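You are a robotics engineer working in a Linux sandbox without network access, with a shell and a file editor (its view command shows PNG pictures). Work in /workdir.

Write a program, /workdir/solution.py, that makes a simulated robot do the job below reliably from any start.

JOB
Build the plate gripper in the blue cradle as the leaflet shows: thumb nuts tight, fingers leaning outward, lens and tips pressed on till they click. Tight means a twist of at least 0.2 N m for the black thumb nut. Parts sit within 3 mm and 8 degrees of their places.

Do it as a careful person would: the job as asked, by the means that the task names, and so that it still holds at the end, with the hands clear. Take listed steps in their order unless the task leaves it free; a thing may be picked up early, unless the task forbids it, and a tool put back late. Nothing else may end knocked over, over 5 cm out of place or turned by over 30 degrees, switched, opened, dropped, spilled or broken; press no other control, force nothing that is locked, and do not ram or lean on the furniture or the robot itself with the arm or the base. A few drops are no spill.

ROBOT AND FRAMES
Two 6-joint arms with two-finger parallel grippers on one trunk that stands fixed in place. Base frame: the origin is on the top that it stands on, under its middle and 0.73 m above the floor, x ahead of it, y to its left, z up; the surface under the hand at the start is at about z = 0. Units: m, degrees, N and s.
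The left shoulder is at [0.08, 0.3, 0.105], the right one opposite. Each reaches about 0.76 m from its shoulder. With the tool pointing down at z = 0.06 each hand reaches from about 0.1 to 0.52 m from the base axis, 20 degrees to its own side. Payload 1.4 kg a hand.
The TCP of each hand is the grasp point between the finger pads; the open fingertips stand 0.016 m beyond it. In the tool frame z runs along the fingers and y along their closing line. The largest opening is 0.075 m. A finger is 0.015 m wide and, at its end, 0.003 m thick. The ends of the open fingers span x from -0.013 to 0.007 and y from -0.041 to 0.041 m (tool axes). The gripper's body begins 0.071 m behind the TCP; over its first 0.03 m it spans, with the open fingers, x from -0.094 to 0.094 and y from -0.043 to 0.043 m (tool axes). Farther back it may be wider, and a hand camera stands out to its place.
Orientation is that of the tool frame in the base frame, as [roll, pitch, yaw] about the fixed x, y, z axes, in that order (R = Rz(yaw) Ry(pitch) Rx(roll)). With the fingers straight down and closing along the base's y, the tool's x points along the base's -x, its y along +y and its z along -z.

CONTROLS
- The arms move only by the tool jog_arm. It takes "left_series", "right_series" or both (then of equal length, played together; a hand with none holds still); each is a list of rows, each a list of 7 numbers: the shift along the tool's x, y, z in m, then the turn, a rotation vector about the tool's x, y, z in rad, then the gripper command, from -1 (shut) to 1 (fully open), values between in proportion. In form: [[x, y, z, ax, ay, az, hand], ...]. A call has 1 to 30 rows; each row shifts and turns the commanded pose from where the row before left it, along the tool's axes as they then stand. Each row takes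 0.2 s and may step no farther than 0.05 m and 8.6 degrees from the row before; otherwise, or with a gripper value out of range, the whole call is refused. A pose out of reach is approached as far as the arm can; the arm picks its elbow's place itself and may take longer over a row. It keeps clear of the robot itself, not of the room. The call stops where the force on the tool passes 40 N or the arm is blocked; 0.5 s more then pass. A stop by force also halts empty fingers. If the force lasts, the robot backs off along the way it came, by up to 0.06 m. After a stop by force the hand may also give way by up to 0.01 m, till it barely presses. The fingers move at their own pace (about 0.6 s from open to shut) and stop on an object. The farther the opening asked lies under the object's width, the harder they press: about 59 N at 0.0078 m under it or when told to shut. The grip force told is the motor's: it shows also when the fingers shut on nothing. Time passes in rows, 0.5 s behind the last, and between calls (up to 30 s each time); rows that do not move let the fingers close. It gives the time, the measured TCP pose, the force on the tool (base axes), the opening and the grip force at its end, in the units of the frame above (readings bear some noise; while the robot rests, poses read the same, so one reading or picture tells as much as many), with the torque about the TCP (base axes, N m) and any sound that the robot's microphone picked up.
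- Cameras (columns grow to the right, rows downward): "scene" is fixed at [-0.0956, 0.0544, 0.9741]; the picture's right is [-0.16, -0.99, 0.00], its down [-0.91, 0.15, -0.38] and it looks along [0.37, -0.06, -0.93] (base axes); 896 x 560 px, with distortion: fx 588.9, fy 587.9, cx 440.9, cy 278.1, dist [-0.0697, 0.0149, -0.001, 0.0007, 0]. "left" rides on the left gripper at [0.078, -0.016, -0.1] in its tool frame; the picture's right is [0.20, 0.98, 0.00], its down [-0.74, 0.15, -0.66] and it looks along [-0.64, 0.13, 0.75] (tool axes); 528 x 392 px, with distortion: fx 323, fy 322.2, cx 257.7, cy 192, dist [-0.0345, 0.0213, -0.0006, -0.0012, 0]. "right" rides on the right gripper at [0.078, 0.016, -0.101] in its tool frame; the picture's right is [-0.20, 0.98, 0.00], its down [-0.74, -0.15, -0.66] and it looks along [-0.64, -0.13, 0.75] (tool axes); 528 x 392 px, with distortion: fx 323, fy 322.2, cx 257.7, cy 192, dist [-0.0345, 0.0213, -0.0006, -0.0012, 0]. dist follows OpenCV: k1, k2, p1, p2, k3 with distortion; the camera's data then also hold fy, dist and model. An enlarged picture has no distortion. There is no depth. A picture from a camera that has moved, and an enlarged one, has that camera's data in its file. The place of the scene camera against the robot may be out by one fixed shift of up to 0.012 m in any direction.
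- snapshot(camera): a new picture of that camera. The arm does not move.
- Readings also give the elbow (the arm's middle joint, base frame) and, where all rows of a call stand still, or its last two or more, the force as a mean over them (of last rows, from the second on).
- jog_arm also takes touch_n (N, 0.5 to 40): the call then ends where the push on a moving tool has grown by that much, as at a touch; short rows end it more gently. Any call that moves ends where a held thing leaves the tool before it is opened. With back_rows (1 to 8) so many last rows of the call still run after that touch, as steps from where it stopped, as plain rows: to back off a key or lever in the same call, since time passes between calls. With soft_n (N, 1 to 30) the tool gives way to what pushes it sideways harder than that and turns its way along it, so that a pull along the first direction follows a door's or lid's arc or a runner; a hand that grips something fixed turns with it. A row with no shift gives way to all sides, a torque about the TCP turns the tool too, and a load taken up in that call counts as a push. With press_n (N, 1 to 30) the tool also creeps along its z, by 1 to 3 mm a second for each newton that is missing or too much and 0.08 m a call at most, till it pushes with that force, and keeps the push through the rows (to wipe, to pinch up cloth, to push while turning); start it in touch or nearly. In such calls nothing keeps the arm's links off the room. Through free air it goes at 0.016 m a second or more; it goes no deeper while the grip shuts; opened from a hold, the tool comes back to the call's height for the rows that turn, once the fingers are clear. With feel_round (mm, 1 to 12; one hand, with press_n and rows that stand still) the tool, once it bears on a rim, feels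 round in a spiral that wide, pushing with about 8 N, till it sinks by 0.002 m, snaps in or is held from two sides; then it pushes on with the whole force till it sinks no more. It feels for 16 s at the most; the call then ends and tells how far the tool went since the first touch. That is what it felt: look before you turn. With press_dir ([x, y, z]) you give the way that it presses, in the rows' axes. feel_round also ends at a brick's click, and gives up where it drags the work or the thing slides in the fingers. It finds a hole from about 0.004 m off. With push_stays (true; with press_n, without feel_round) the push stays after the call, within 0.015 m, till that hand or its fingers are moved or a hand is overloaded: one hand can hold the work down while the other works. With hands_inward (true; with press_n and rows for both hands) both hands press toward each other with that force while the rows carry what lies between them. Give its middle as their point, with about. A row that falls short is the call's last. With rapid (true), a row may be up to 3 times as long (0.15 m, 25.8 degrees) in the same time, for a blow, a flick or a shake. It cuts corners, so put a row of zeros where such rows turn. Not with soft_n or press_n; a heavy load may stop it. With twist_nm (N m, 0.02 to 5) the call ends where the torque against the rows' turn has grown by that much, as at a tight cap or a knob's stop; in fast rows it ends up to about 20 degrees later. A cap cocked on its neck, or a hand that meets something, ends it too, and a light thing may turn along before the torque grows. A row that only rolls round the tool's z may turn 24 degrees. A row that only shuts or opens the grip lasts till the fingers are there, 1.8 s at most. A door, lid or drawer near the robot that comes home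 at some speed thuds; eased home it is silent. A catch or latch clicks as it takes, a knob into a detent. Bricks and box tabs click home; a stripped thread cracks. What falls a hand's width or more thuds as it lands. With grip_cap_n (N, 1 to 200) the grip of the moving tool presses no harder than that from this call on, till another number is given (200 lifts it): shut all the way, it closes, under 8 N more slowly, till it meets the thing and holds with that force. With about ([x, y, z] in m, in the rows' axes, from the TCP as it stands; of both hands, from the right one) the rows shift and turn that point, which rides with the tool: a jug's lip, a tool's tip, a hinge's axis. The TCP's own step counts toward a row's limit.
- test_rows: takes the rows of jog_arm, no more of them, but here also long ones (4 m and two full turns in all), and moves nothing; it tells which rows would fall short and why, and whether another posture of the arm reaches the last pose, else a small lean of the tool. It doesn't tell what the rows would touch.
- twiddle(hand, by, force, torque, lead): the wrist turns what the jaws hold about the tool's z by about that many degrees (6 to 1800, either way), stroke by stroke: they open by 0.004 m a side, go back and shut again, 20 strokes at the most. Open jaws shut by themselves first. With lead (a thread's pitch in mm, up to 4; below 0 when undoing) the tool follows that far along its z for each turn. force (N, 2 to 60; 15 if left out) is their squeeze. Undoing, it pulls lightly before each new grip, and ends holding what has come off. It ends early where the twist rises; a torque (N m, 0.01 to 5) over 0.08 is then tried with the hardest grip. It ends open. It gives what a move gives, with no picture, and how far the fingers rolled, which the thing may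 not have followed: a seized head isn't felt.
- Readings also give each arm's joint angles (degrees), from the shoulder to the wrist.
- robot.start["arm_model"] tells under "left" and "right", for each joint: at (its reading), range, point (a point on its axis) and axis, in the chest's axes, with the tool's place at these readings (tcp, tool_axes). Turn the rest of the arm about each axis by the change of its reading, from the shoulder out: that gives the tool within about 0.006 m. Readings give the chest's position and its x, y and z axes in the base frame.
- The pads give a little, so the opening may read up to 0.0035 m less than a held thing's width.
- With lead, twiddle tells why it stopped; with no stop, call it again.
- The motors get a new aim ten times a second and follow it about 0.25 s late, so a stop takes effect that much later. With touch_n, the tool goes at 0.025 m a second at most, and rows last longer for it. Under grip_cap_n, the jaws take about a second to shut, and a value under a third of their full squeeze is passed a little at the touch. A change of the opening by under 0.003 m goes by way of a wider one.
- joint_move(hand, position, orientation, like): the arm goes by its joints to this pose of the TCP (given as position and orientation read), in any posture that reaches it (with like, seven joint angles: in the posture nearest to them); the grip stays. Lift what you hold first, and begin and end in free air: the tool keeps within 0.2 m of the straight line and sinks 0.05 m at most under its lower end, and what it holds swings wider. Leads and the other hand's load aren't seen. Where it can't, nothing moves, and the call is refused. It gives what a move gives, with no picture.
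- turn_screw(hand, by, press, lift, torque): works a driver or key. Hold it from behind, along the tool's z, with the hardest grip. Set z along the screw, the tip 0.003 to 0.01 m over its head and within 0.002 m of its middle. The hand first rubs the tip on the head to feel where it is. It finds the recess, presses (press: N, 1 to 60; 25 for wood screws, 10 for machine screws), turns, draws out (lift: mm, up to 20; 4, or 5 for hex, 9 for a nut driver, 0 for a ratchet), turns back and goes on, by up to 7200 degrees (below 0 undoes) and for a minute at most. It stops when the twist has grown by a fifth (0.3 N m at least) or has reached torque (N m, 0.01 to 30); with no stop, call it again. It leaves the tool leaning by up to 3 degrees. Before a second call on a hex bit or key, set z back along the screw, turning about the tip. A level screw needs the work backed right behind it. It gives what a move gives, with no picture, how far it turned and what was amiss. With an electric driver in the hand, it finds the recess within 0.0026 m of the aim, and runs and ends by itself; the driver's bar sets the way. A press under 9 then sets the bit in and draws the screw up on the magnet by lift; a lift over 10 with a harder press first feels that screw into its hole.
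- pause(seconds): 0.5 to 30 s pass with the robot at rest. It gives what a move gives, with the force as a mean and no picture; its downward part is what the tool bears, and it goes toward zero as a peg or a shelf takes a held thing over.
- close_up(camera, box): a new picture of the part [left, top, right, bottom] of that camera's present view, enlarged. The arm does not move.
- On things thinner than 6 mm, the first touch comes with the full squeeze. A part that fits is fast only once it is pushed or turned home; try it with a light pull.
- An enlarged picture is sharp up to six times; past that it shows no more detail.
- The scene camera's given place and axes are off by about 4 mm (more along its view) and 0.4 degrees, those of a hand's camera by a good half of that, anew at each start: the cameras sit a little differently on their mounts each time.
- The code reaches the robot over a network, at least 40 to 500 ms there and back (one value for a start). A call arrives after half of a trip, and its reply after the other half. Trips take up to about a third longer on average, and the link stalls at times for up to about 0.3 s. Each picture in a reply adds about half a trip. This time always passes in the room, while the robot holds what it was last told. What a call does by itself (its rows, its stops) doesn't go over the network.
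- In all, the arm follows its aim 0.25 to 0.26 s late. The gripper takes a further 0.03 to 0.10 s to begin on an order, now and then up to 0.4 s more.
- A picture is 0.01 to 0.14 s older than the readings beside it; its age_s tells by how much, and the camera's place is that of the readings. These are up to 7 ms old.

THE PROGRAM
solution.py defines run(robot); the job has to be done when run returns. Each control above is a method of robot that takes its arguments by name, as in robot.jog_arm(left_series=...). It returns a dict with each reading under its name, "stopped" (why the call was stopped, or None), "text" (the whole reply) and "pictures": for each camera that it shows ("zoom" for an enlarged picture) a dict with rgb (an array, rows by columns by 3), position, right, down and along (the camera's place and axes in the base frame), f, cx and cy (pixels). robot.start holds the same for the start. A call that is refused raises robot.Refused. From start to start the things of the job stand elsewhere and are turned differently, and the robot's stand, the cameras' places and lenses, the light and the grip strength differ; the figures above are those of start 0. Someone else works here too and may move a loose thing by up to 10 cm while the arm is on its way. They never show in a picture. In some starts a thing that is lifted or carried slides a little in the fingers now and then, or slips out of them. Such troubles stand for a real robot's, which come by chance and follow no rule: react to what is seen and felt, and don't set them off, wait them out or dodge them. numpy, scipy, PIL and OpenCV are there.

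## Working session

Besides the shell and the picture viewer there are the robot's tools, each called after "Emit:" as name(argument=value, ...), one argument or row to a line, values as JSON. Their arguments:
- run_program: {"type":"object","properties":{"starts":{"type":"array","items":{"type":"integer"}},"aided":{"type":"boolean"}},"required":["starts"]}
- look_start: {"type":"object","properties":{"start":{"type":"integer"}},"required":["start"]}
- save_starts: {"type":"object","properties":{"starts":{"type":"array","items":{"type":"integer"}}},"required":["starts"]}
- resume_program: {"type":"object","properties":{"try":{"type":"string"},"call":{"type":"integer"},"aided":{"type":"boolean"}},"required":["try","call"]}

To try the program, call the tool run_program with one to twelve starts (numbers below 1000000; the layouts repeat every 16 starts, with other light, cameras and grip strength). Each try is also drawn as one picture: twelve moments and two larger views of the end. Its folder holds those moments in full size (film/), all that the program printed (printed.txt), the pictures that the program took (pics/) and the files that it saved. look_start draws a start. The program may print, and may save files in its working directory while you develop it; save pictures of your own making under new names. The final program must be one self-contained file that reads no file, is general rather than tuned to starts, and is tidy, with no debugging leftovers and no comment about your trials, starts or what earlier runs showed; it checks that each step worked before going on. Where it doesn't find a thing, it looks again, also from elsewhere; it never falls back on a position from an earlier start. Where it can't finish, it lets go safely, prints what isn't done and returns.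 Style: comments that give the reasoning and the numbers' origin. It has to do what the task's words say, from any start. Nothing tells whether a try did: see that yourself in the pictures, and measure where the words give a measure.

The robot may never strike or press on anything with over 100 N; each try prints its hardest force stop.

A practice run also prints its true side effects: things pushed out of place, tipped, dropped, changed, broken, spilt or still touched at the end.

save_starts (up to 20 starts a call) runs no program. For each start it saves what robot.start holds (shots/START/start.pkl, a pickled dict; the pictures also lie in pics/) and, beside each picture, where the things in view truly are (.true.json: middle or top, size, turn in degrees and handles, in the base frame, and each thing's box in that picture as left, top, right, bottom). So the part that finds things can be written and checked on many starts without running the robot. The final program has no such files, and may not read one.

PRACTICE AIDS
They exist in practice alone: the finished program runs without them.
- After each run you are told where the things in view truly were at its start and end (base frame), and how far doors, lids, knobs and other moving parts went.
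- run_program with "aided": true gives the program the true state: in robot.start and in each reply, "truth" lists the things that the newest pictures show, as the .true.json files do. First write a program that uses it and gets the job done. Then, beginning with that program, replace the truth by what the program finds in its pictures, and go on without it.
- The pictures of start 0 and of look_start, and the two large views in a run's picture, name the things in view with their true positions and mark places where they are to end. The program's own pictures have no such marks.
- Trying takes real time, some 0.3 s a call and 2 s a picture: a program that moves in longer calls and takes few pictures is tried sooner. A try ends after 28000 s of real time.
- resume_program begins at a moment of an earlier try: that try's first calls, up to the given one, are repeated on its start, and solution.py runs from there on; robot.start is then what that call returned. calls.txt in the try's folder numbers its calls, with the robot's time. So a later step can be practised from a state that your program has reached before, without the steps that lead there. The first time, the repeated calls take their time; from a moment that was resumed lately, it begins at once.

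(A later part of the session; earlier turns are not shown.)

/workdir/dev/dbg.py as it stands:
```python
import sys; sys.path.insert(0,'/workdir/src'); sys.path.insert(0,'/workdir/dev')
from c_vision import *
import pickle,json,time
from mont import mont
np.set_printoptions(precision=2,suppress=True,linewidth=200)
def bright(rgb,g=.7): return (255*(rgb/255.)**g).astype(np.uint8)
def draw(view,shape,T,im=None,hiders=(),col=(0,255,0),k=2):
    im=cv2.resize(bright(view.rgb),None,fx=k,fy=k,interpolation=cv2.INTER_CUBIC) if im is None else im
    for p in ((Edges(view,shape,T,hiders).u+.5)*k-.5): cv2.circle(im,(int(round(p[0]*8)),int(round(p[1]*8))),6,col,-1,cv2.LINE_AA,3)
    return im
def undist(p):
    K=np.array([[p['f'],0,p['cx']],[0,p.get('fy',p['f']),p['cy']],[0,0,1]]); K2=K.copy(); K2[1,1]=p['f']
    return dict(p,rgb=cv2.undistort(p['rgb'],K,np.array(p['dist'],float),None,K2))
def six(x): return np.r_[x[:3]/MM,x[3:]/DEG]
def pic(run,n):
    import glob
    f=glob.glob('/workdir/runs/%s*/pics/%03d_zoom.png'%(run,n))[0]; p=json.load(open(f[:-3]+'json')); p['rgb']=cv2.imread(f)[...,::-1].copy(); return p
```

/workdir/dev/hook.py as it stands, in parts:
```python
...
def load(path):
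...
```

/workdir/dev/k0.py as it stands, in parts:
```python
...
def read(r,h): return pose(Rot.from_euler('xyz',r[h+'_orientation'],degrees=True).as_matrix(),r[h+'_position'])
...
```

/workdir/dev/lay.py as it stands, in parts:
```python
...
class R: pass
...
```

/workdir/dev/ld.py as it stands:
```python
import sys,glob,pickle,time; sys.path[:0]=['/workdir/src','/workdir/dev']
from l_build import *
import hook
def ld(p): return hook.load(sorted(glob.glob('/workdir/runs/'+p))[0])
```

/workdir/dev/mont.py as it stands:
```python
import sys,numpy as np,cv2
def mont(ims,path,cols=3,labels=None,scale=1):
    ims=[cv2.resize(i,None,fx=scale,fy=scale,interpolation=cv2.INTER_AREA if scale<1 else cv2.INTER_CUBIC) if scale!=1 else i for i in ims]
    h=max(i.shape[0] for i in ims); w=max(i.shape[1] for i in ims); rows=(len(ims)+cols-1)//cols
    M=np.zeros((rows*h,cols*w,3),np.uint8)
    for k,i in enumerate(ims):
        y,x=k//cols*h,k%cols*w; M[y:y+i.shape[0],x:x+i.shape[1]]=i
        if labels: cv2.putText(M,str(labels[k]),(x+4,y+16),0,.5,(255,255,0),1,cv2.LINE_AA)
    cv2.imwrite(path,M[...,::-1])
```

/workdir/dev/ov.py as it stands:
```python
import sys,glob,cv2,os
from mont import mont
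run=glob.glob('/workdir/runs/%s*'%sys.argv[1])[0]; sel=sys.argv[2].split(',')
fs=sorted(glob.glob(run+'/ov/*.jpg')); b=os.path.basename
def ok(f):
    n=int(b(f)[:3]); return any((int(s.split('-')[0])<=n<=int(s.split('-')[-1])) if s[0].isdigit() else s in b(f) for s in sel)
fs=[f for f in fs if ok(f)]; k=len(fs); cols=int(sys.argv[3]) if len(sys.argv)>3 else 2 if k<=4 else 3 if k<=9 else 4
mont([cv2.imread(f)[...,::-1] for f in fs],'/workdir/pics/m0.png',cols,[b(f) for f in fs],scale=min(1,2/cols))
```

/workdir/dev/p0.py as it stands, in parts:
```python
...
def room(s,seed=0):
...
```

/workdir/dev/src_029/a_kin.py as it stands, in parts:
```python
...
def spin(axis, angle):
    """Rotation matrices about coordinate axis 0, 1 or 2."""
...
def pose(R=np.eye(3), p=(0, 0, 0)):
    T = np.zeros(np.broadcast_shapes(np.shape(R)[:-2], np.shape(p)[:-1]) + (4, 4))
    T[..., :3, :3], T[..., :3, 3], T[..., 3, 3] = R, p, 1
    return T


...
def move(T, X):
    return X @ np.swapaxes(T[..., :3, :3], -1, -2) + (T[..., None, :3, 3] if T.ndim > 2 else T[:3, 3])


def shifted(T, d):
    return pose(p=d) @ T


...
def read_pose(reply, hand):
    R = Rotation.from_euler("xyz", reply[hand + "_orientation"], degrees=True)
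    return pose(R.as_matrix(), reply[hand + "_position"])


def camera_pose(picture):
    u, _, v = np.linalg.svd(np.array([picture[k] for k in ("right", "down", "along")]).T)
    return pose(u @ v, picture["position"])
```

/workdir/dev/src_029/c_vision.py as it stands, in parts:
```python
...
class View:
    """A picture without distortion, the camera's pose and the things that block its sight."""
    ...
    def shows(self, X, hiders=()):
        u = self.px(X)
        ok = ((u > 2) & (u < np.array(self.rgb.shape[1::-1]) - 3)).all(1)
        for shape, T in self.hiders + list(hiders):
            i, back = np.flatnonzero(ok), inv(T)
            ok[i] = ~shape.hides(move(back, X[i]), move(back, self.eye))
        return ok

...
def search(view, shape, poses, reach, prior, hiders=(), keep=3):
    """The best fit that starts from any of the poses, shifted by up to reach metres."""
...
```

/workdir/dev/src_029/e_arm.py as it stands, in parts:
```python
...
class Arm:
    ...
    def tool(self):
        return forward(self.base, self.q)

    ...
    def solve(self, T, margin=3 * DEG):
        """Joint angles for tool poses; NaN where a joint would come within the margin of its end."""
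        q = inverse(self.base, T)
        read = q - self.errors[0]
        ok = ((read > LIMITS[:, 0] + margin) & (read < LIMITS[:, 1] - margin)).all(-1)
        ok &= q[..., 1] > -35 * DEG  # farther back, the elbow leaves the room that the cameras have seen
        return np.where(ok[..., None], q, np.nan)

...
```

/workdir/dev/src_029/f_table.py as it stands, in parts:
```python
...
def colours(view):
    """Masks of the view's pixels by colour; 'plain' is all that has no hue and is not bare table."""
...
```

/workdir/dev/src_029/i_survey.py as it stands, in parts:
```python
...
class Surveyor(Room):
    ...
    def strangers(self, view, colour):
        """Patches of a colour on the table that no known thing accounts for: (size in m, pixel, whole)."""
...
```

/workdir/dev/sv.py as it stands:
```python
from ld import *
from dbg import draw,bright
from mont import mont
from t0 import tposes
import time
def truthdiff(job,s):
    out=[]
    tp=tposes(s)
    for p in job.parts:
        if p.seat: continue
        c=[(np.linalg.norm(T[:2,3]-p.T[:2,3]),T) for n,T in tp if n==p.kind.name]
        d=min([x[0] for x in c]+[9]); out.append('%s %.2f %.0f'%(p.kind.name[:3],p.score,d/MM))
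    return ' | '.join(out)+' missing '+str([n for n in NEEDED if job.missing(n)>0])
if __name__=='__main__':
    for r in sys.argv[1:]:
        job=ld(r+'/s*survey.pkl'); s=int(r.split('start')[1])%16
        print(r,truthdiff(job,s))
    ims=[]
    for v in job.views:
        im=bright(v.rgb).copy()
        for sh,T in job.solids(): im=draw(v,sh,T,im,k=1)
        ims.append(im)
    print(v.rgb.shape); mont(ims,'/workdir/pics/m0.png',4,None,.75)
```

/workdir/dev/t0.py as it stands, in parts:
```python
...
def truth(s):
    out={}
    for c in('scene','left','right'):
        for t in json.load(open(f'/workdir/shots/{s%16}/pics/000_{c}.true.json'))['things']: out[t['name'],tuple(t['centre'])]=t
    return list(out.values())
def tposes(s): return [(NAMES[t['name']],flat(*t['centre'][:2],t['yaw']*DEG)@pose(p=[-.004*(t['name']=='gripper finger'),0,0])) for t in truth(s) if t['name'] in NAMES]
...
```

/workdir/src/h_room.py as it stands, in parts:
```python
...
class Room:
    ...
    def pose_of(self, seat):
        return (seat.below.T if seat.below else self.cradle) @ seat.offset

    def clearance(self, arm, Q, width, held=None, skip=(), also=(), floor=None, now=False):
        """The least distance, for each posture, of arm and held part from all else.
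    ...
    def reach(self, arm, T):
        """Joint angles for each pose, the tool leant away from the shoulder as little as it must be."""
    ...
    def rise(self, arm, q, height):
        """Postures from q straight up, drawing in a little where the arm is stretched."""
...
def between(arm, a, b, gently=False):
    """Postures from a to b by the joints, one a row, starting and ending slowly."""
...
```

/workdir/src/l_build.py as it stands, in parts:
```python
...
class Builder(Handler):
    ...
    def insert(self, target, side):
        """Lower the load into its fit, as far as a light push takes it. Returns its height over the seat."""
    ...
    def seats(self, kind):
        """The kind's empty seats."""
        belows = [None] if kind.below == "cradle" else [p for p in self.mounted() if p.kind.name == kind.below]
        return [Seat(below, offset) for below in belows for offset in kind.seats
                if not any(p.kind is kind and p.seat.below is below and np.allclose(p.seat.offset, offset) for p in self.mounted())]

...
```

View /workdir/pics/m0.png

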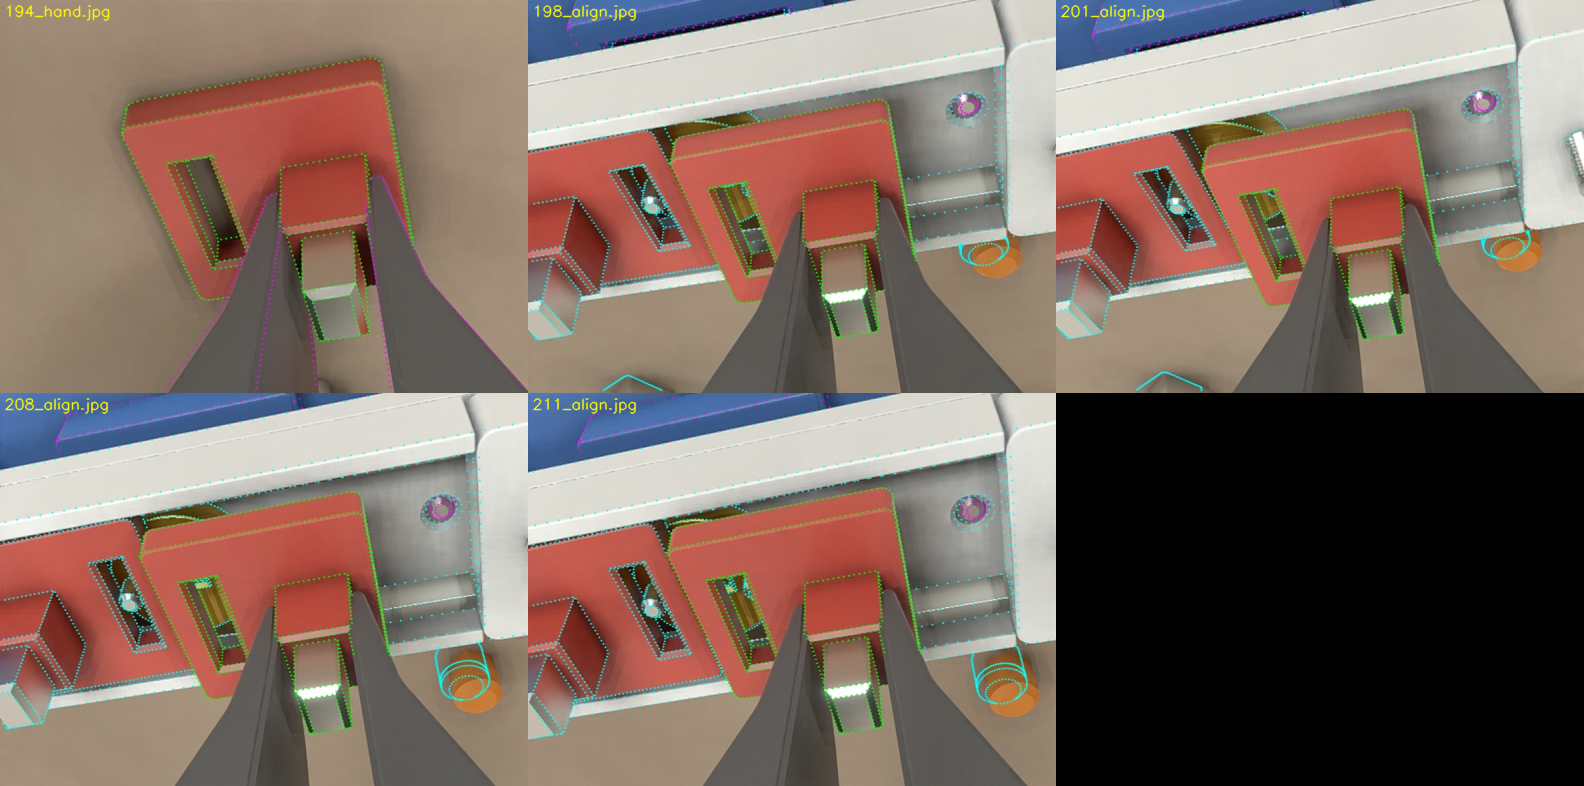

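```bash
cd /workdir/dev; cat > /tmp/t.py <<'EOF'
import sys; sys.path.insert(0,'/workdir/dev')
from ld import *
from t0 import tposes,truth
for s in range(16):
    out=[]
    for n,T in tposes(s):
        r=min(np.linalg.norm(T[:2,3]-b[:2]) for b in BASES.values())
        if r>.5 or r<.16: out.append('%s %.3f %s'%(n,r,T[:2,3].round(3)))
    print(s,len(tposes(s)),'; '.join(out))
EOF
python /tmp/t.py; cd ..; f(){ awk -v a=$2 -v b=$3 '$1>=a && $1<=b' runs/030_start$1/log.txt | grep -v trim | cut -c1-140; }; f 2 92 115 | grep -E "dipped|coned|pushed|pressed|off";  f 7 114 140 | grep -vE "assem|below"; cd dev; python ov.py 030_start2 660-680
```

```text
0 13 lens 0.121 [ 0.18 -0.32]
1 12 nut 0.124 [0.13 0.2 ]; tip 0.130 [ 0.17 -0.23]
2 13 disc 0.118 [0.18 0.3 ]; cover 0.136 [ 0.17 -0.22]
3 13 cover 0.564 [ 0.57 -0.53]; slider 0.592 [ 0.65 -0.27]; finger 0.650 [ 0.71 -0.36]; nut 0.125 [ 0.12 -0.19]; tip 0.504 [ 0.55 -0.16]; tip 0.517 [ 0.57 -0.24]
4 12 disc 0.082 [0.14 0.29]; finger 0.149 [ 0.11 -0.16]; nut 0.148 [-0.    0.17]
5 13 disc 0.536 [0.57 0.12]; finger 0.135 [ 0.2 -0.3]; lens 0.156 [ 0.2  -0.24]
6 12 finger 0.530 [ 0.59 -0.29]
7 11 
8 13 slider 0.578 [ 0.62 -0.43]; tip 0.536 [ 0.51 -0.01]
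9 12 
10 11 
11 13 motor 0.142 [0.2  0.34]
12 12 
13 13 finger 0.598 [ 0.66 -0.34]; lens 0.561 [ 0.62 -0.28]; tip 0.540 [ 0.56 -0.09]; tip 0.709 [ 0.75 -0.14]
14 13 finger 0.138 [ 0.19 -0.25]; slider 0.530 [0.53 0.05]; finger 0.152 [ 0.21 -0.32]
15 13 
95 255   off [ 0.16  0.12 -0.54  0.49  1.01 -0.58]
96 257   dipped [-0.06  0.4  12.12  0.68  1.16 -0.59] [ 0.5  1.3 -2.1] False
97 264   pressed [ 0.29  1.47  0.13  0.22  0.21 -0.71] [-1.9  1.8  3.5] False
98 265   coned [ 0.64  1.86 12.37  0.28  0.23 -0.6 ] [-1.3 -0.3 -0.2] False
99 269   pressed [-1.06  0.38 12.29 -0.02 -0.31  0.22] [ 2.6 -3.  12.1] False
100 271   pushed [-0.05  0.55 12.07 -0.1  -0.41  0.51] [-1.08  1.38  0.69] False
101 275   pressed [-0.06  1.04 11.09 -0.01 -0.3   0.58] [-0.3 -0.8 13.1] False
102 276   pushed [ 0.78  0.93 11.72 -0.22 -0.39  0.53] [-0.8  2.2  0.6] False
105 278   off [-1.16  1.51 -0.33  2.26  0.97  0.04]
114 294   off [-0.69  1.11  0.05  2.54  1.   -0.11]
114 284   inspect [-0.08 -0.4   0.01  0.12  0.18 -0.01] 0.67 [-0.37 -0.2   0.24  0.2   1.02 -0.03] 0.69
114 284 plan disc right (0, 40, 30) False 3.35 46.00 39.00
119 320 locate disc [ 0.62 -1.04  0.96 -0.14  0.01 -0.24] 0.66
126 334 at grasp [ 0.18  0.63  0.04  0.37  0.02 -0.67] [ 0.1 -0.7  0.6]
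127 335 gripped 30.20 32.00 59.80
128 335 in hand [ 0.59 -1.13  0.02  0.88  1.05 -0.14] 0.62
130 339 load [ 0.03 -0.04  0.02  0.03  0.11 -0.01] 0.59 0.62
133 345 plan disc right (0, 8, 75) True 0.30 46.00 39.00
133 345 TROUBLE no free way for the right arm
134 354 plan disc right (0, 8, 75) True 1.80 46.00 39.00
134 354 TROUBLE no free way for the right arm
134 354 plan disc left (0, 32, 90) True 1.86 46.00 39.00
```

View /workdir/pics/m0.png

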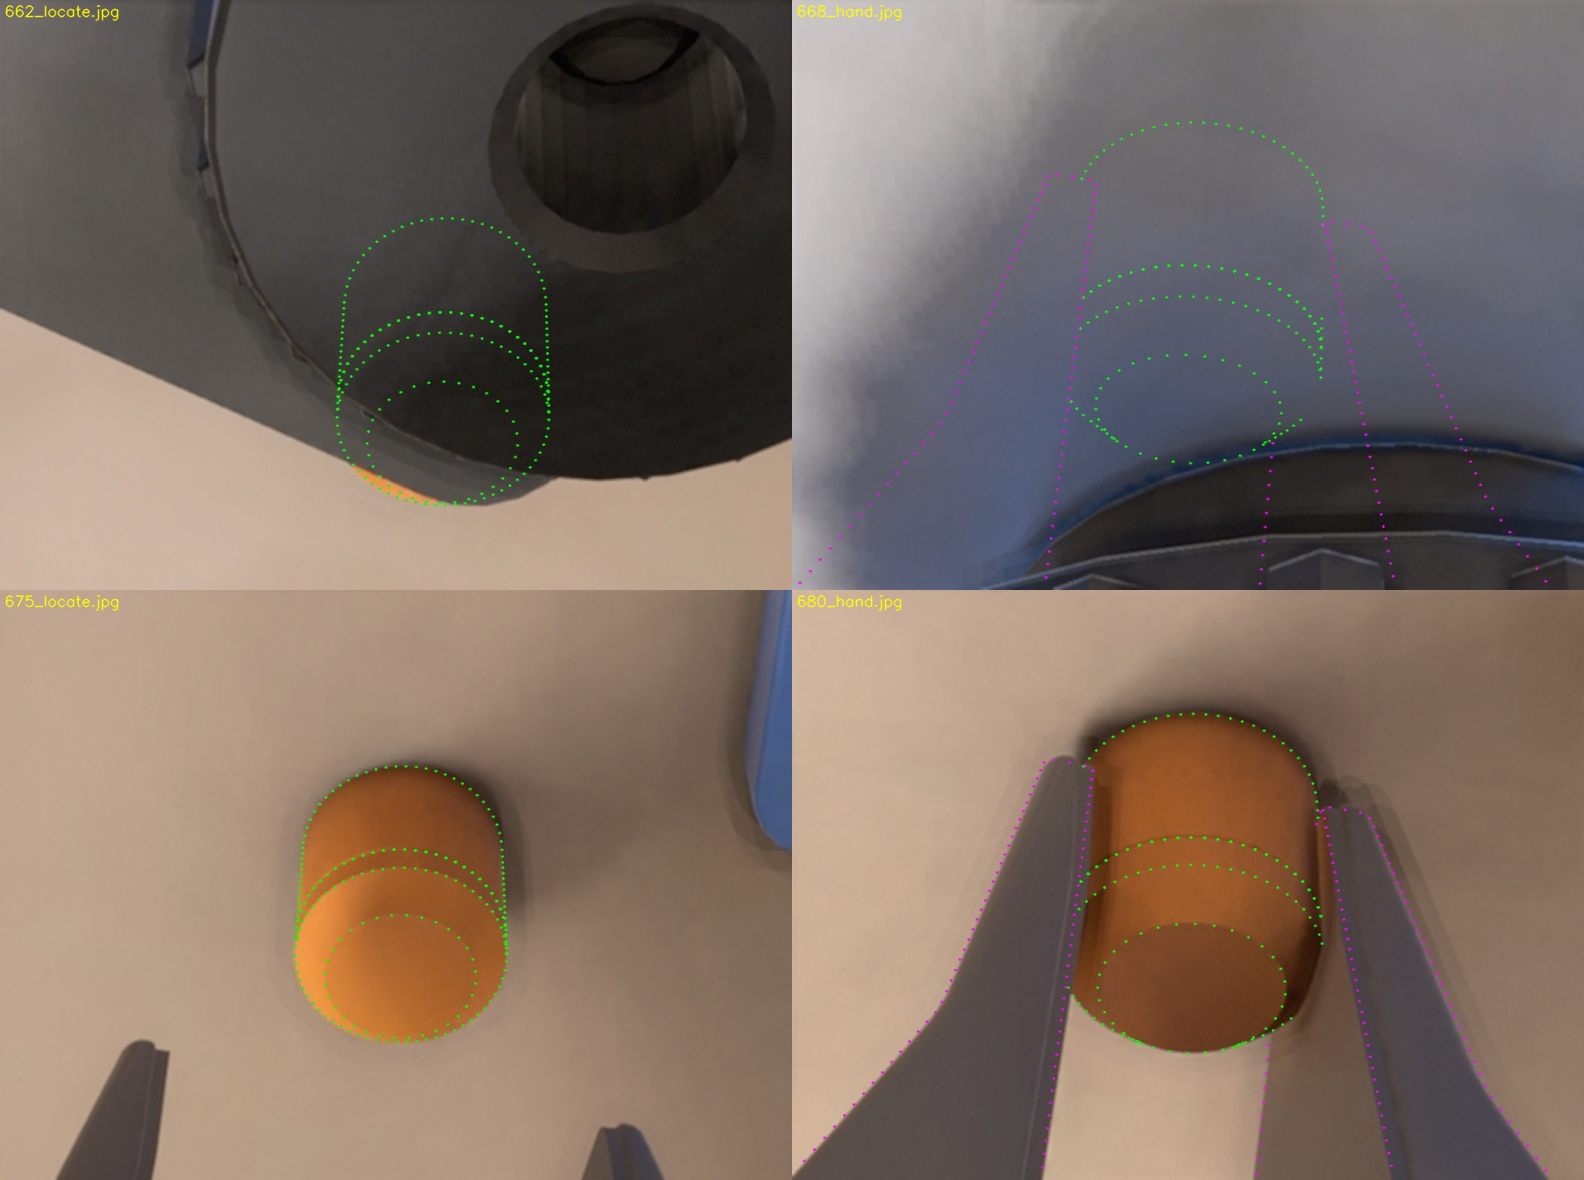

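```bash
cd /workdir/dev; ls ../runs/030_start7/*.pkl | xargs -n1 basename | head -8 | tr '\n' ' '; cat > /tmp/t.py <<'EOF'
import sys; sys.path.insert(0,'/workdir/dev')
from ld import *
job=ld('030_start7/s133_trouble*'); L,R=job.arms
print('q',R.q/DEG,R.tool[:3,3],'L',L.q/DEG)
part=[p for p in job.parts if p.kind.name=='disc'][0]; print(part.T[:3,3])
S=job.pose_of(job.seats(part.kind)[0]); job.failures=[]
plan,d=job.plan(part,S); G=plan.grasp.G
goal=job.reach(R,shifted(part.T@G,.045*EZ))[0]; print('goal',goal/DEG,job.clearance(R,[R.q,goal],plan.opening,now=True))
for p in job.parts: print(p.kind.name,p.T[:2,3],end='; ')
print(); print(job.outline, job.leaflet[:3,3])
for h in (0,.02,.05,.1,.15):
    u,dn=job.rise(R,R.q,h),job.rise(R,goal,h)
    print(h,u and job.clearance(R,u,.046,now=True)*1e3,dn and job.clearance(R,dn,.046,now=True)*1e3)
    if u and dn: print('   ',job.clearance(R,between(R,u[-1],dn[-1]),.046,now=True)*1e3)
EOF
python /tmp/t.py; grep -B1 -A14 Traceback ../runs/030_start4/log.txt | grep -E "line"
```

```text
moves.pkl s063_survey.pkl s080_aligned.pkl s089_motor.pkl s105_aligned.pkl s114_housing.pkl s133_trouble.pkl s134_recovered.pkl q [ 73.43   8.44 116.38  33.43 -33.57 -54.77] [0.1  0.06 0.05] L [ 34.81 -16.03 108.57  85.85  -0.4   -1.28]
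[0.1  0.06 0.  ]
goal [80.82 21.07 92.48 65.14  7.89 80.55] [0.01 0.02]
slider [0.21 0.22]; slider [ 0.46 -0.09]; disc [0.1  0.06]; lens [0.49 0.15]; tip [ 0.31 -0.33]; tip [0.37 0.1 ]; housing [ 0.3  -0.02]; cover [ 0.15 -0.07]; motor [ 0.3  -0.02]; nut [0.19 0.07]; nut [0.46 0.06]; finger [ 0.33 -0.26]; finger [ 0.4  -0.39]; 
[[ 1.   -0.01 -0.72]
 [-1.   -0.   -0.07]
 [-0.93 -0.38 -0.13]
 [ 0.02 -1.   -0.5 ]
 [ 0.5  -0.87 -0.73]
 [-0.99  0.13 -0.09]
 [-0.95  0.32 -0.15]
 [ 0.02  1.   -0.71]
 [ 1.    0.06 -0.74]
 [ 0.87  0.49 -0.86]] [ 0.54 -0.02  0.  ]
0 [11.35] [17.99]
    [ 10.16   7.94   5.26   2.84   0.86  -0.64  -1.61  -2.03  -1.88  -1.18  -0.26   1.23   3.26  -5.44 -18.54 -30.9  -40.78 -42.93 -35.28 -23.63 -10.85   2.25  12.76  17.99]
0.02 [11.35 14.01 17.81] [17.99 18.36 19.97]
    [ 16.76  14.84  12.82  11.17   9.81   8.86   7.29   6.16   5.74   6.1    7.24   9.15   9.14  -2.56 -13.56 -23.01 -29.31 -30.28 -25.44 -16.74  -6.08   5.52  15.12  19.97]
0.05 [11.35 14.01 17.81 22.59 24.37 25.48] [17.99 18.36 19.97 20.79 19.9  20.25]
    [ 24.28  22.02  19.19  16.67  14.57  12.96  11.89  11.38  11.46  12.15  13.35  14.81  16.84   4.62  -7.33 -17.99 -25.96 -28.97 -25.66 -17.52  -6.79   5.18  15.18  20.25]
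0.1 [11.35 14.38 18.79 23.55 24.89 26.46 29.57 34.05 39.68 44.93] [17.99 18.47 20.5  20.36 19.9  20.98 23.54 23.59 20.71 19.45]
    [ 45.43  43.62  41.24  39.22  37.27  35.72  34.64  34.05  33.99  34.46  35.24  36.5   29.34  17.38   6.01  -4.21 -12.39 -17.17 -17.33 -12.78  -4.71   5.55  14.69  19.45]
0.15 [11.35 14.53 19.18 23.71 25.03 26.95 30.49 35.46 41.62 45.97 47.84 50.62 54.21 57.27] [17.99 18.52 20.72 20.23 19.97 21.36 24.32 23.48 21.08 20.42 20.14 17.16 15.91 16.42]
    [58.33 56.26 53.93 51.93 50.29 48.82 47.62 46.87 46.6  46.66 46.82 47.66 42.48 30.74 19.43  8.95 -0.08 -6.73 -9.93 -8.94 -3.94  4.13 12.09 16.42]
  File "solution.py", line 12, in run
  File "/workdir/src/l_build.py", line 320, in build
  File "/workdir/src/k_hand.py", line 129, in hunt
  File "/workdir/src/k_hand.py", line 138, in look_at
  File "/workdir/src/k_hand.py", line 104, in facexargs: basename: terminated by signal 13
```

```bash
cd /workdir/dev; cat > /tmp/t.py <<'EOF'
import sys; sys.path.insert(0,'/workdir/dev')
from sv import *
job=ld('030_start4/s*survey*')
X=np.array([[.141,.289,.008]]); ims=[]
for i,v in enumerate(job.views):
    print(i,v.arm.hand,v.px(X)[0].round(),v.shows(X)[0],[(round(s*1e3),u.round(),w) for s,u,w in job.strangers(v,'gold')],colours(v)['gold'].sum())
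    im=bright(v.rgb).copy(); im[~v.cache['room']]//=2; u=v.px(X)[0].clip(-1e4,1e4); cv2.circle(im,(int(u[0]),int(u[1])),25,(255,0,0),1); ims.append(im)
mont(ims,'/workdir/pics/m0.png',4,None,.75)
EOF
python /tmp/t.py
```

```text
0 left [ 500. -291.] False [] 0
1 left [ 423. -142.] False [] 0
2 left [340. -84.] False [] 0
3 left [274. -97.] False [] 0
4 left [ 212. -169.] False [] 0
5 right [181. 299.] False [] 0
6 right [403. 294.] False [] 0
7 right [748. 178.] False [] 0
8 right [2719. -989.] False [] 0
9 right [ 131041. -159562.] False [] 181
```

View /workdir/pics/m0.png

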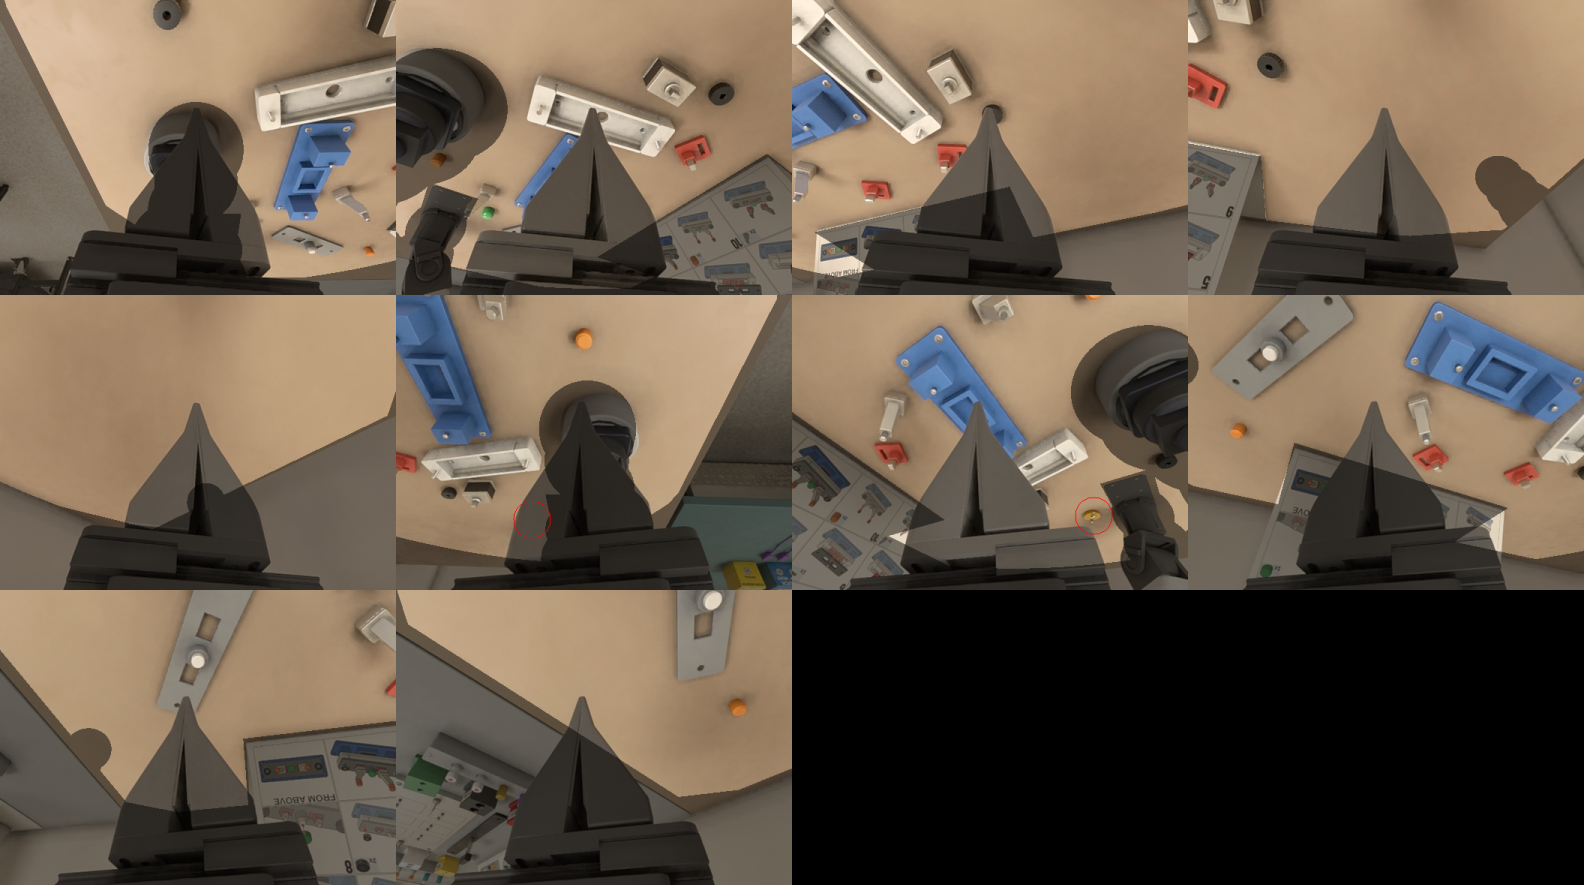

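```bash
cd /workdir; python - <<'EOF'
import glob,re
for f in sorted(glob.glob('runs/030*/log.txt')):
    L=open(f).read().split('\n'); on=False
    for l in L:
        w=l.split()
        if len(w)<3: continue
        if w[2]=='plan':
            on=int(w[6].strip(','))>=24
            if on: print(f[14:16],l[:70])
        elif on and (w[2] in('locate','at','in')): print('     ',' '.join(w[2:])[:75])
EOF
for s in 2 3 6 7 8 9 10; do grep -E "dipped|sided|RIM|plan slider|plan cover" runs/030_start$s/log.txt | awk '/plan slider/{on=1;next} /plan cover/{on=0} on{print}' | python -c "
import sys,re
print('s$s',' | '.join(l.split()[2][0]+' '+' '.join(re.search(r'\[(.*?)\]',l).group(1).split()[:3]) for l in sys.stdin if '[' in l)[:330])"; done
```

```text
10 372 822 plan nut right (0, 24, 0) True 1.17 39.00 32.00
      locate nut [-1.45 -1.52 1.89 0.24 -0.23 -0. ] 0.49
10 375 833 plan nut right (0, 24, 0) True 1.17 39.00 32.00
      locate nut [-0.68 -0.65 0.93 0.6 -0.32 -0. ] 0.51
      at grasp [ 0.13 -0.73 -0.33 -0.03 0.06 -0.06] [ 0.3 1.2 -0.1]
      in hand [ 0.68 0.86 0.53 0.2 0.25 -0.21] 0.55
      locate nut [ 1.08 -0.26 -0.16 -0.07 0.18 -0. ] 0.53
      locate nut [-0.09 -0.08 -0.08 0.14 -0.21 -0. ] 0.44
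      locate nut [ 0.39 0.38 -0.09 0.04 -0.03 -0. ] 0.51
      locate nut [-0.11 0.28 -0.02 0.02 -0.02 -0. ] 0.54
      locate nut [-0.68 -0.73 -0.12 -0.17 0.02 0. ] 0.51
      locate nut [ 0.1 0.24 -0.12 -0.06 0.01 0. ] 0.50
      locate nut [ 0.55 -0.33 -0.09 -0.32 -0.03 0. ] 0.51
      locate nut [-0.11 0.43 -0.15 -0.08 0.06 -0. ] 0.48
      locate nut [ 0.61 -0.58 -0.11 -0.12 -0.07 0. ] 0.47
      locate nut [-0.14 0.61 -0.13 -0.13 -0.08 0. ] 0.49
      locate nut [ 1.45 -0.24 -0.15 -0.06 0.4 -0. ] 0.53
      locate nut [-1.15 -0.24 -0.11 -0.31 0.14 0. ] 0.46
3/ 171 407 plan slider right (0, 40, 180) True 3.65 30.00 23.00
      locate slider [-0.3 -0.18 0.34 0.03 -0.13 -0.03] 0.64
      at grasp [-0.13 -0.04 -1.12 0.63 -0.19 -0.27] [1. 0. 0.4]
      in hand [-0.65 -0.62 -0.17 0.44 0.22 -0.28] 0.62
3/ 223 498 plan cover right (0, 32, 75) True 2.14 36.00 29.00
      locate cover [-0.19 0.17 0.21 0.18 0.1 0.1 ] 0.69
      at grasp [-0.17 0.29 -0. 0.59 -0.18 0.18] [ 2.1 -0.4 0.7]
      in hand [-0.1 -0.42 0.7 -0.17 -0.15 0.42] 0.72
6/ 550 1210 plan finger right (0, 32, 0) False 2.07 38.00 31.00
      locate finger [-1.56 -0.48 1.66 0.01 0.71 1. ] 0.51
      at grasp [-0.44 -0.79 0.45 0.01 -0.36 0.04] [-3.5 -0.3 -0.6]
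      in hand [-0.5 0.33 -1.63 -0.55 0.69 -0.15] 0.61
6/ 565 1261 plan finger left (0, 24, 0) True 1.01 38.00 31.00
      locate finger [-0.14 -0.1 0.12 -0.29 0.24 -0.38] 0.67
      at grasp [-1.16 0.14 0.26 -0.01 -0.52 0.01] [-0.3 1.6 -0.6]
      in hand [ 0.35 -0.55 0.18 0.07 -0.25 -0.06] 0.67
7/ 114 284 plan disc right (0, 40, 30) False 3.35 46.00 39.00
      locate disc [ 0.62 -1.04 0.96 -0.14 0.01 -0.24] 0.66
      at grasp [ 0.18 0.63 0.04 0.37 0.02 -0.67] [ 0.1 -0.7 0.6]
      in hand [ 0.59 -1.13 0.02 0.88 1.05 -0.14] 0.62
7/ 134 354 plan disc left (0, 32, 90) True 1.86 46.00 39.00
      locate disc [ 0.43 0.05 0.55 0.06 -0.34 -0.42] 0.62
      at grasp [ 0.82 -0.13 -0.51 0.26 -0.07 0.03] [ 0.2 0.6 -1.2]
      in hand [ 0.12 0.28 0.86 -0.49 0.76 0.56] 0.58
8/ 206 459 plan slider right (1, 32, 270) True 2.17 28.00 21.00
      locate slider [ 0.15 0.16 0.12 0.32 -0.34 0.4 ] 0.76
8/ 209 468 plan slider right (1, 32, 270) True 2.25 28.00 21.00
      locate slider [ 0.4 -0.23 -0.14 0.11 -0.25 0.23] 0.77
      at grasp [-0.43 -0.14 -0.26 -0.42 0.23 -1.15] [ 1.6 -0.2 1. ]
      in hand [ 0.3 0.43 -0.19 -0.46 -0.08 -1.64] 0.59
8/ 610 1363 plan tip right (0, 24, 0) True 1.13 31.00 24.00
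      locate tip [-1.29 -0.38 1.34 -0.19 -0.01 0. ] 0.71
      at grasp [ 0.39 0.27 0.42 0.01 0.1 -0.04] [0. 1.1 0.3]
      in hand [-1.02 0.19 0.03 -0.16 0.52 -0.11] 0.66
s2 d 1.87 0.27 7.01 | s -1.71 0.29 0.91 | d 1.11 0.91 3.4
s3 d 0.76 1.3 6.24 | s -0.69 -1.49 1.06 | d 1.04 0.83 7.32 | d 1.02 0.66 7.21 | d 2.06 0.37 7.36 | d -1.19 -1.65 6.74 | s -0.13 0.22 3.02
s6 d 1.81 0.04 6.27 | s -2.26 -0.09 1.39 | d 1.19 -0.31 6.1 | s -0.68 0.1 1.14
s7 d 1.78 -0.67 6.7 | s 0.06 -2.28 1.9 | d 1.47 -1.52 7.5 | d 1.29 -1.43 6.7 | s -0.78 -1.31 1.92
s8 d 0.85 1.2 6.54 | s -1.76 -0.57 0.7 | d 1.29 0.61 6.92 | s -2.94 0.3 2.09
s9 d 1.37 -0.45 6.6 | s 0.34 0.04 2.46 | d 1.83 0.48 7.97 | d 1.92 0.6 8.05 | d 2. 0.74 7.99 | d -1.64 -0.18 7.45 | d -1.58 -0.12 7.44 | d -1.53 -0.05 7.45 | d 1.56 0.43 8.29 | d 1.58 0.47 8.4 | d 1.63 0.52 8.29 | d -1.32 0.22 7.3 | d -1.25 0.31 7.42 | d -1.17 0.72 7.6 | d 1.51 0.15 6.28 | s -1.57 -0.9 1.26
s10 d 1.52 -0.62 6.56 | s 0.22 -0.14 1.46 | d 0.26 -0.35 3.76
```

```bash
cd /workdir/dev; python - <<'EOF'
from t0 import truth
for t in truth(13): print(t['name'],[round(x,3) for x in t['centre']],t.get('yaw'),t.get('size') if t['name'] in('leaflet',) else '')
EOF
ls ../shots/13/pics
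```

```text
drive motor [0.266, -0.294, 0.025] -176.0 
gripper housing [0.249, 0.035, 0.02] 30.0 
crank disc [0.467, -0.069, 0.008] 170.0 
gripper cover [0.462, -0.474, 0.014] -104.0 
jaw slider [0.369, -0.051, 0.017] -154.0 
gripper finger [0.52, -0.138, 0.032] -171.0 
jaw slider [0.545, -0.232, 0.017] -60.0 
gripper finger [0.653, -0.339, 0.032] 171.0 
lamp lens [0.621, -0.28, 0.009] 140.0 
black thumb nut [0.277, 0.211, 0.008] 164.0 
finger tip [0.556, -0.087, 0.009] 146.0 
black thumb nut [0.312, -0.017, 0.008] -64.0 
finger tip [0.751, -0.141, 0.009] -131.0 
leaflet [0.604, 0.08, 0.133] -45.0 [0.42, 0.193, 0.265]
000_left.json
000_left.png
000_left.true.json
000_right.json
000_right.png
000_right.true.json
000_scene.json
000_scene.png
000_scene.true.json
```

View /workdir/shots/13/pics/000_scene.png

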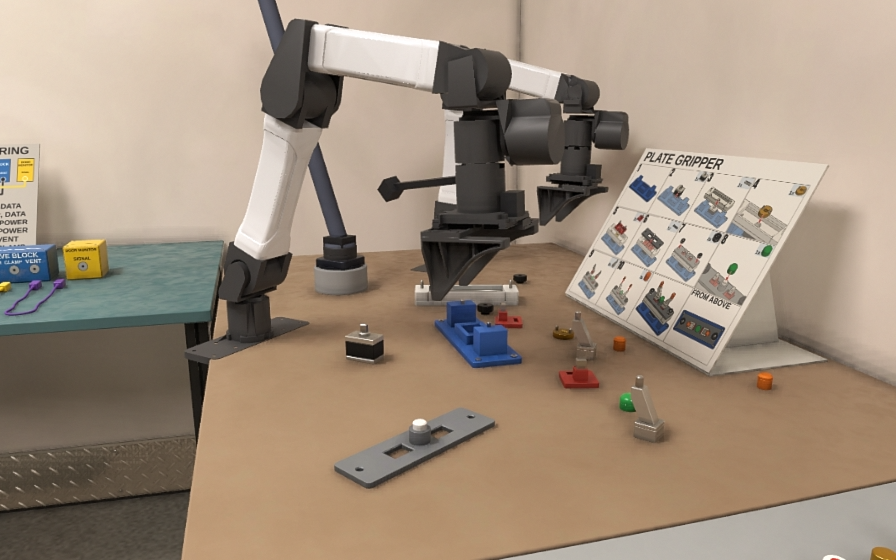

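```bash
cd /workdir/dev; cat > /tmp/t.py <<'EOF'
import sys; sys.path.insert(0,'/workdir/dev')
from p0 import *
for seed in range(3):
  job=room(13,seed); R=job.arms[1]
  tip=max((p for p in job.parts if p.kind.name=='tip'),key=lambda p:p.T[0,3]); job.parts=[tip]
  g=np.array(list(itertools.product(range(-10,50,5),range(40,85,3),range(-70,71,5),(8,11,14),(10,13))),float)
  h,t,b=g[:,:3].T*DEG
  Rm=spin(2,h)@spin(1,-t)@DOWN@spin(2,b)
  pad=np.c_[0*h,0*h,g[:,4]*MM]
  T=pose(Rm,tip.T[:3,3]+g[:,3:4]*MM*EZ-(Rm@pad[...,None])[...,0])
  Q=R.solve(T,3*DEG); ok=~np.isnan(Q).any(1); g,Q,T=g[ok],Q[ok],T[ok]
  c=np.concatenate([job.clearance(R,Q[i:i+500],.028,skip=[tip]) for i in range(0,len(Q),500)])
  inc=np.abs(np.arcsin(T[:,2,1]))/DEG
  print(seed,len(Q),R.errors[0]/DEG,R.errors[4,:3]*1e3)
  for lim in (20,30,40,50,60):
    i=np.where(inc<lim,c,-1).argmax(); print('  ',lim,g[i],'%.1f'%(c[i]*1e3),'inc %.0f'%inc[i],Q[i]/DEG)
EOF
python /tmp/t.py
```

```text
0 23687 [-0.26  0.41  0.22  5.27 -0.17  0.72] [22.46  0.56 -2.43]
   20 [30. 52. 10. 14. 13.] 4.9 inc 8 [  9.37  73.81  23.17  32.88 -16.12  -3.05]
   30 [30. 52. 10. 14. 13.] 4.9 inc 8 [  9.37  73.81  23.17  32.88 -16.12  -3.05]
   40 [30. 52. 10. 14. 13.] 4.9 inc 8 [  9.37  73.81  23.17  32.88 -16.12  -3.05]
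   50 [30. 52. 10. 14. 13.] 4.9 inc 8 [  9.37  73.81  23.17  32.88 -16.12  -3.05]
   60 [30. 52. 10. 14. 13.] 4.9 inc 8 [  9.37  73.81  23.17  32.88 -16.12  -3.05]
1 15708 [-0.31  0.65 -1.01 -3.12  0.45  0.47] [-17.22   2.7    2.06]
   20 [ 5. 61. 20. 14. 13.] -11.2 inc 17 [12.72 72.14 34.99 12.09  6.75 23.76]
   30 [10. 58. 35. 14. 10.] -2.5 inc 29 [10.55 81.68 14.8  25.52  0.47 35.29]
   40 [20. 61. 35. 14. 13.] -0.1 inc 30 [  8.25  75.35  29.53  14.64 -10.26  29.24]
   50 [20. 61. 35. 14. 13.] -0.1 inc 30 [  8.25  75.35  29.53  14.64 -10.26  29.24]
   60 [20. 61. 35. 14. 13.] -0.1 inc 30 [  8.25  75.35  29.53  14.64 -10.26  29.24]
2 21468 [ 0.08 -0.66 -0.53  3.18  0.57  0.03] [11.56  1.3  -8.19]
   20 [25. 55. 20. 14. 13.] 3.0 inc 16 [  9.1   71.05  30.05  24.96 -12.96  10.72]
   30 [25. 55. 20. 14. 13.] 3.0 inc 16 [  9.1   71.05  30.05  24.96 -12.96  10.72]
   40 [25. 55. 20. 14. 13.] 3.0 inc 16 [  9.1   71.05  30.05  24.96 -12.96  10.72]
   50 [25. 55. 20. 14. 13.] 3.0 inc 16 [  9.1   71.05  30.05  24.96 -12.96  10.72]
   60 [25. 55. 20. 14. 13.] 3.0 inc 16 [  9.1   71.05  30.05  24.96 -12.96  10.72]
```

```bash
cd /workdir/dev; cat > /tmp/t.py <<'EOF'
import sys; sys.path.insert(0,'/workdir/dev')
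from ld import *
st=pickle.load(open('/workdir/shots/13/start.pkl','rb')); p=st['pictures']['scene']
v=View(p,camera_pose(p)); T=read_pose(st,'right'); c=camera_pose(st['pictures']['right'])[:3,3]
u=v.px(c); d=move(v.to_camera,c)[2]; print(u,d,'mm/px',d/v.f*1e3, v.px(move(T,TIP_Z*EZ)))
x0,y0=int(u[0])-50,int(u[1])-40; im=cv2.resize(p['rgb'][y0:y0+170,x0:x0+220],None,fx=4,fy=4,interpolation=cv2.INTER_CUBIC)
im=(255*(im/255.)**.6).astype(np.uint8)
cv2.circle(im,(int((u[0]-x0)*4),int((u[1]-y0)*4)),int(.02/d*v.f*4),(255,0,0),1)
t=v.px(move(T,TIP_Z*EZ)); cv2.circle(im,(int((t[0]-x0)*4),int((t[1]-y0)*4)),4,(0,255,0),1)
cv2.imwrite('/workdir/pics/m0.png',im[...,::-1])
EOF
python /tmp/t.py
```

```text
[395.93 193.43] 0.8579475895652552 mm/px 1.2497415725641008 [442.79 293.16]
```

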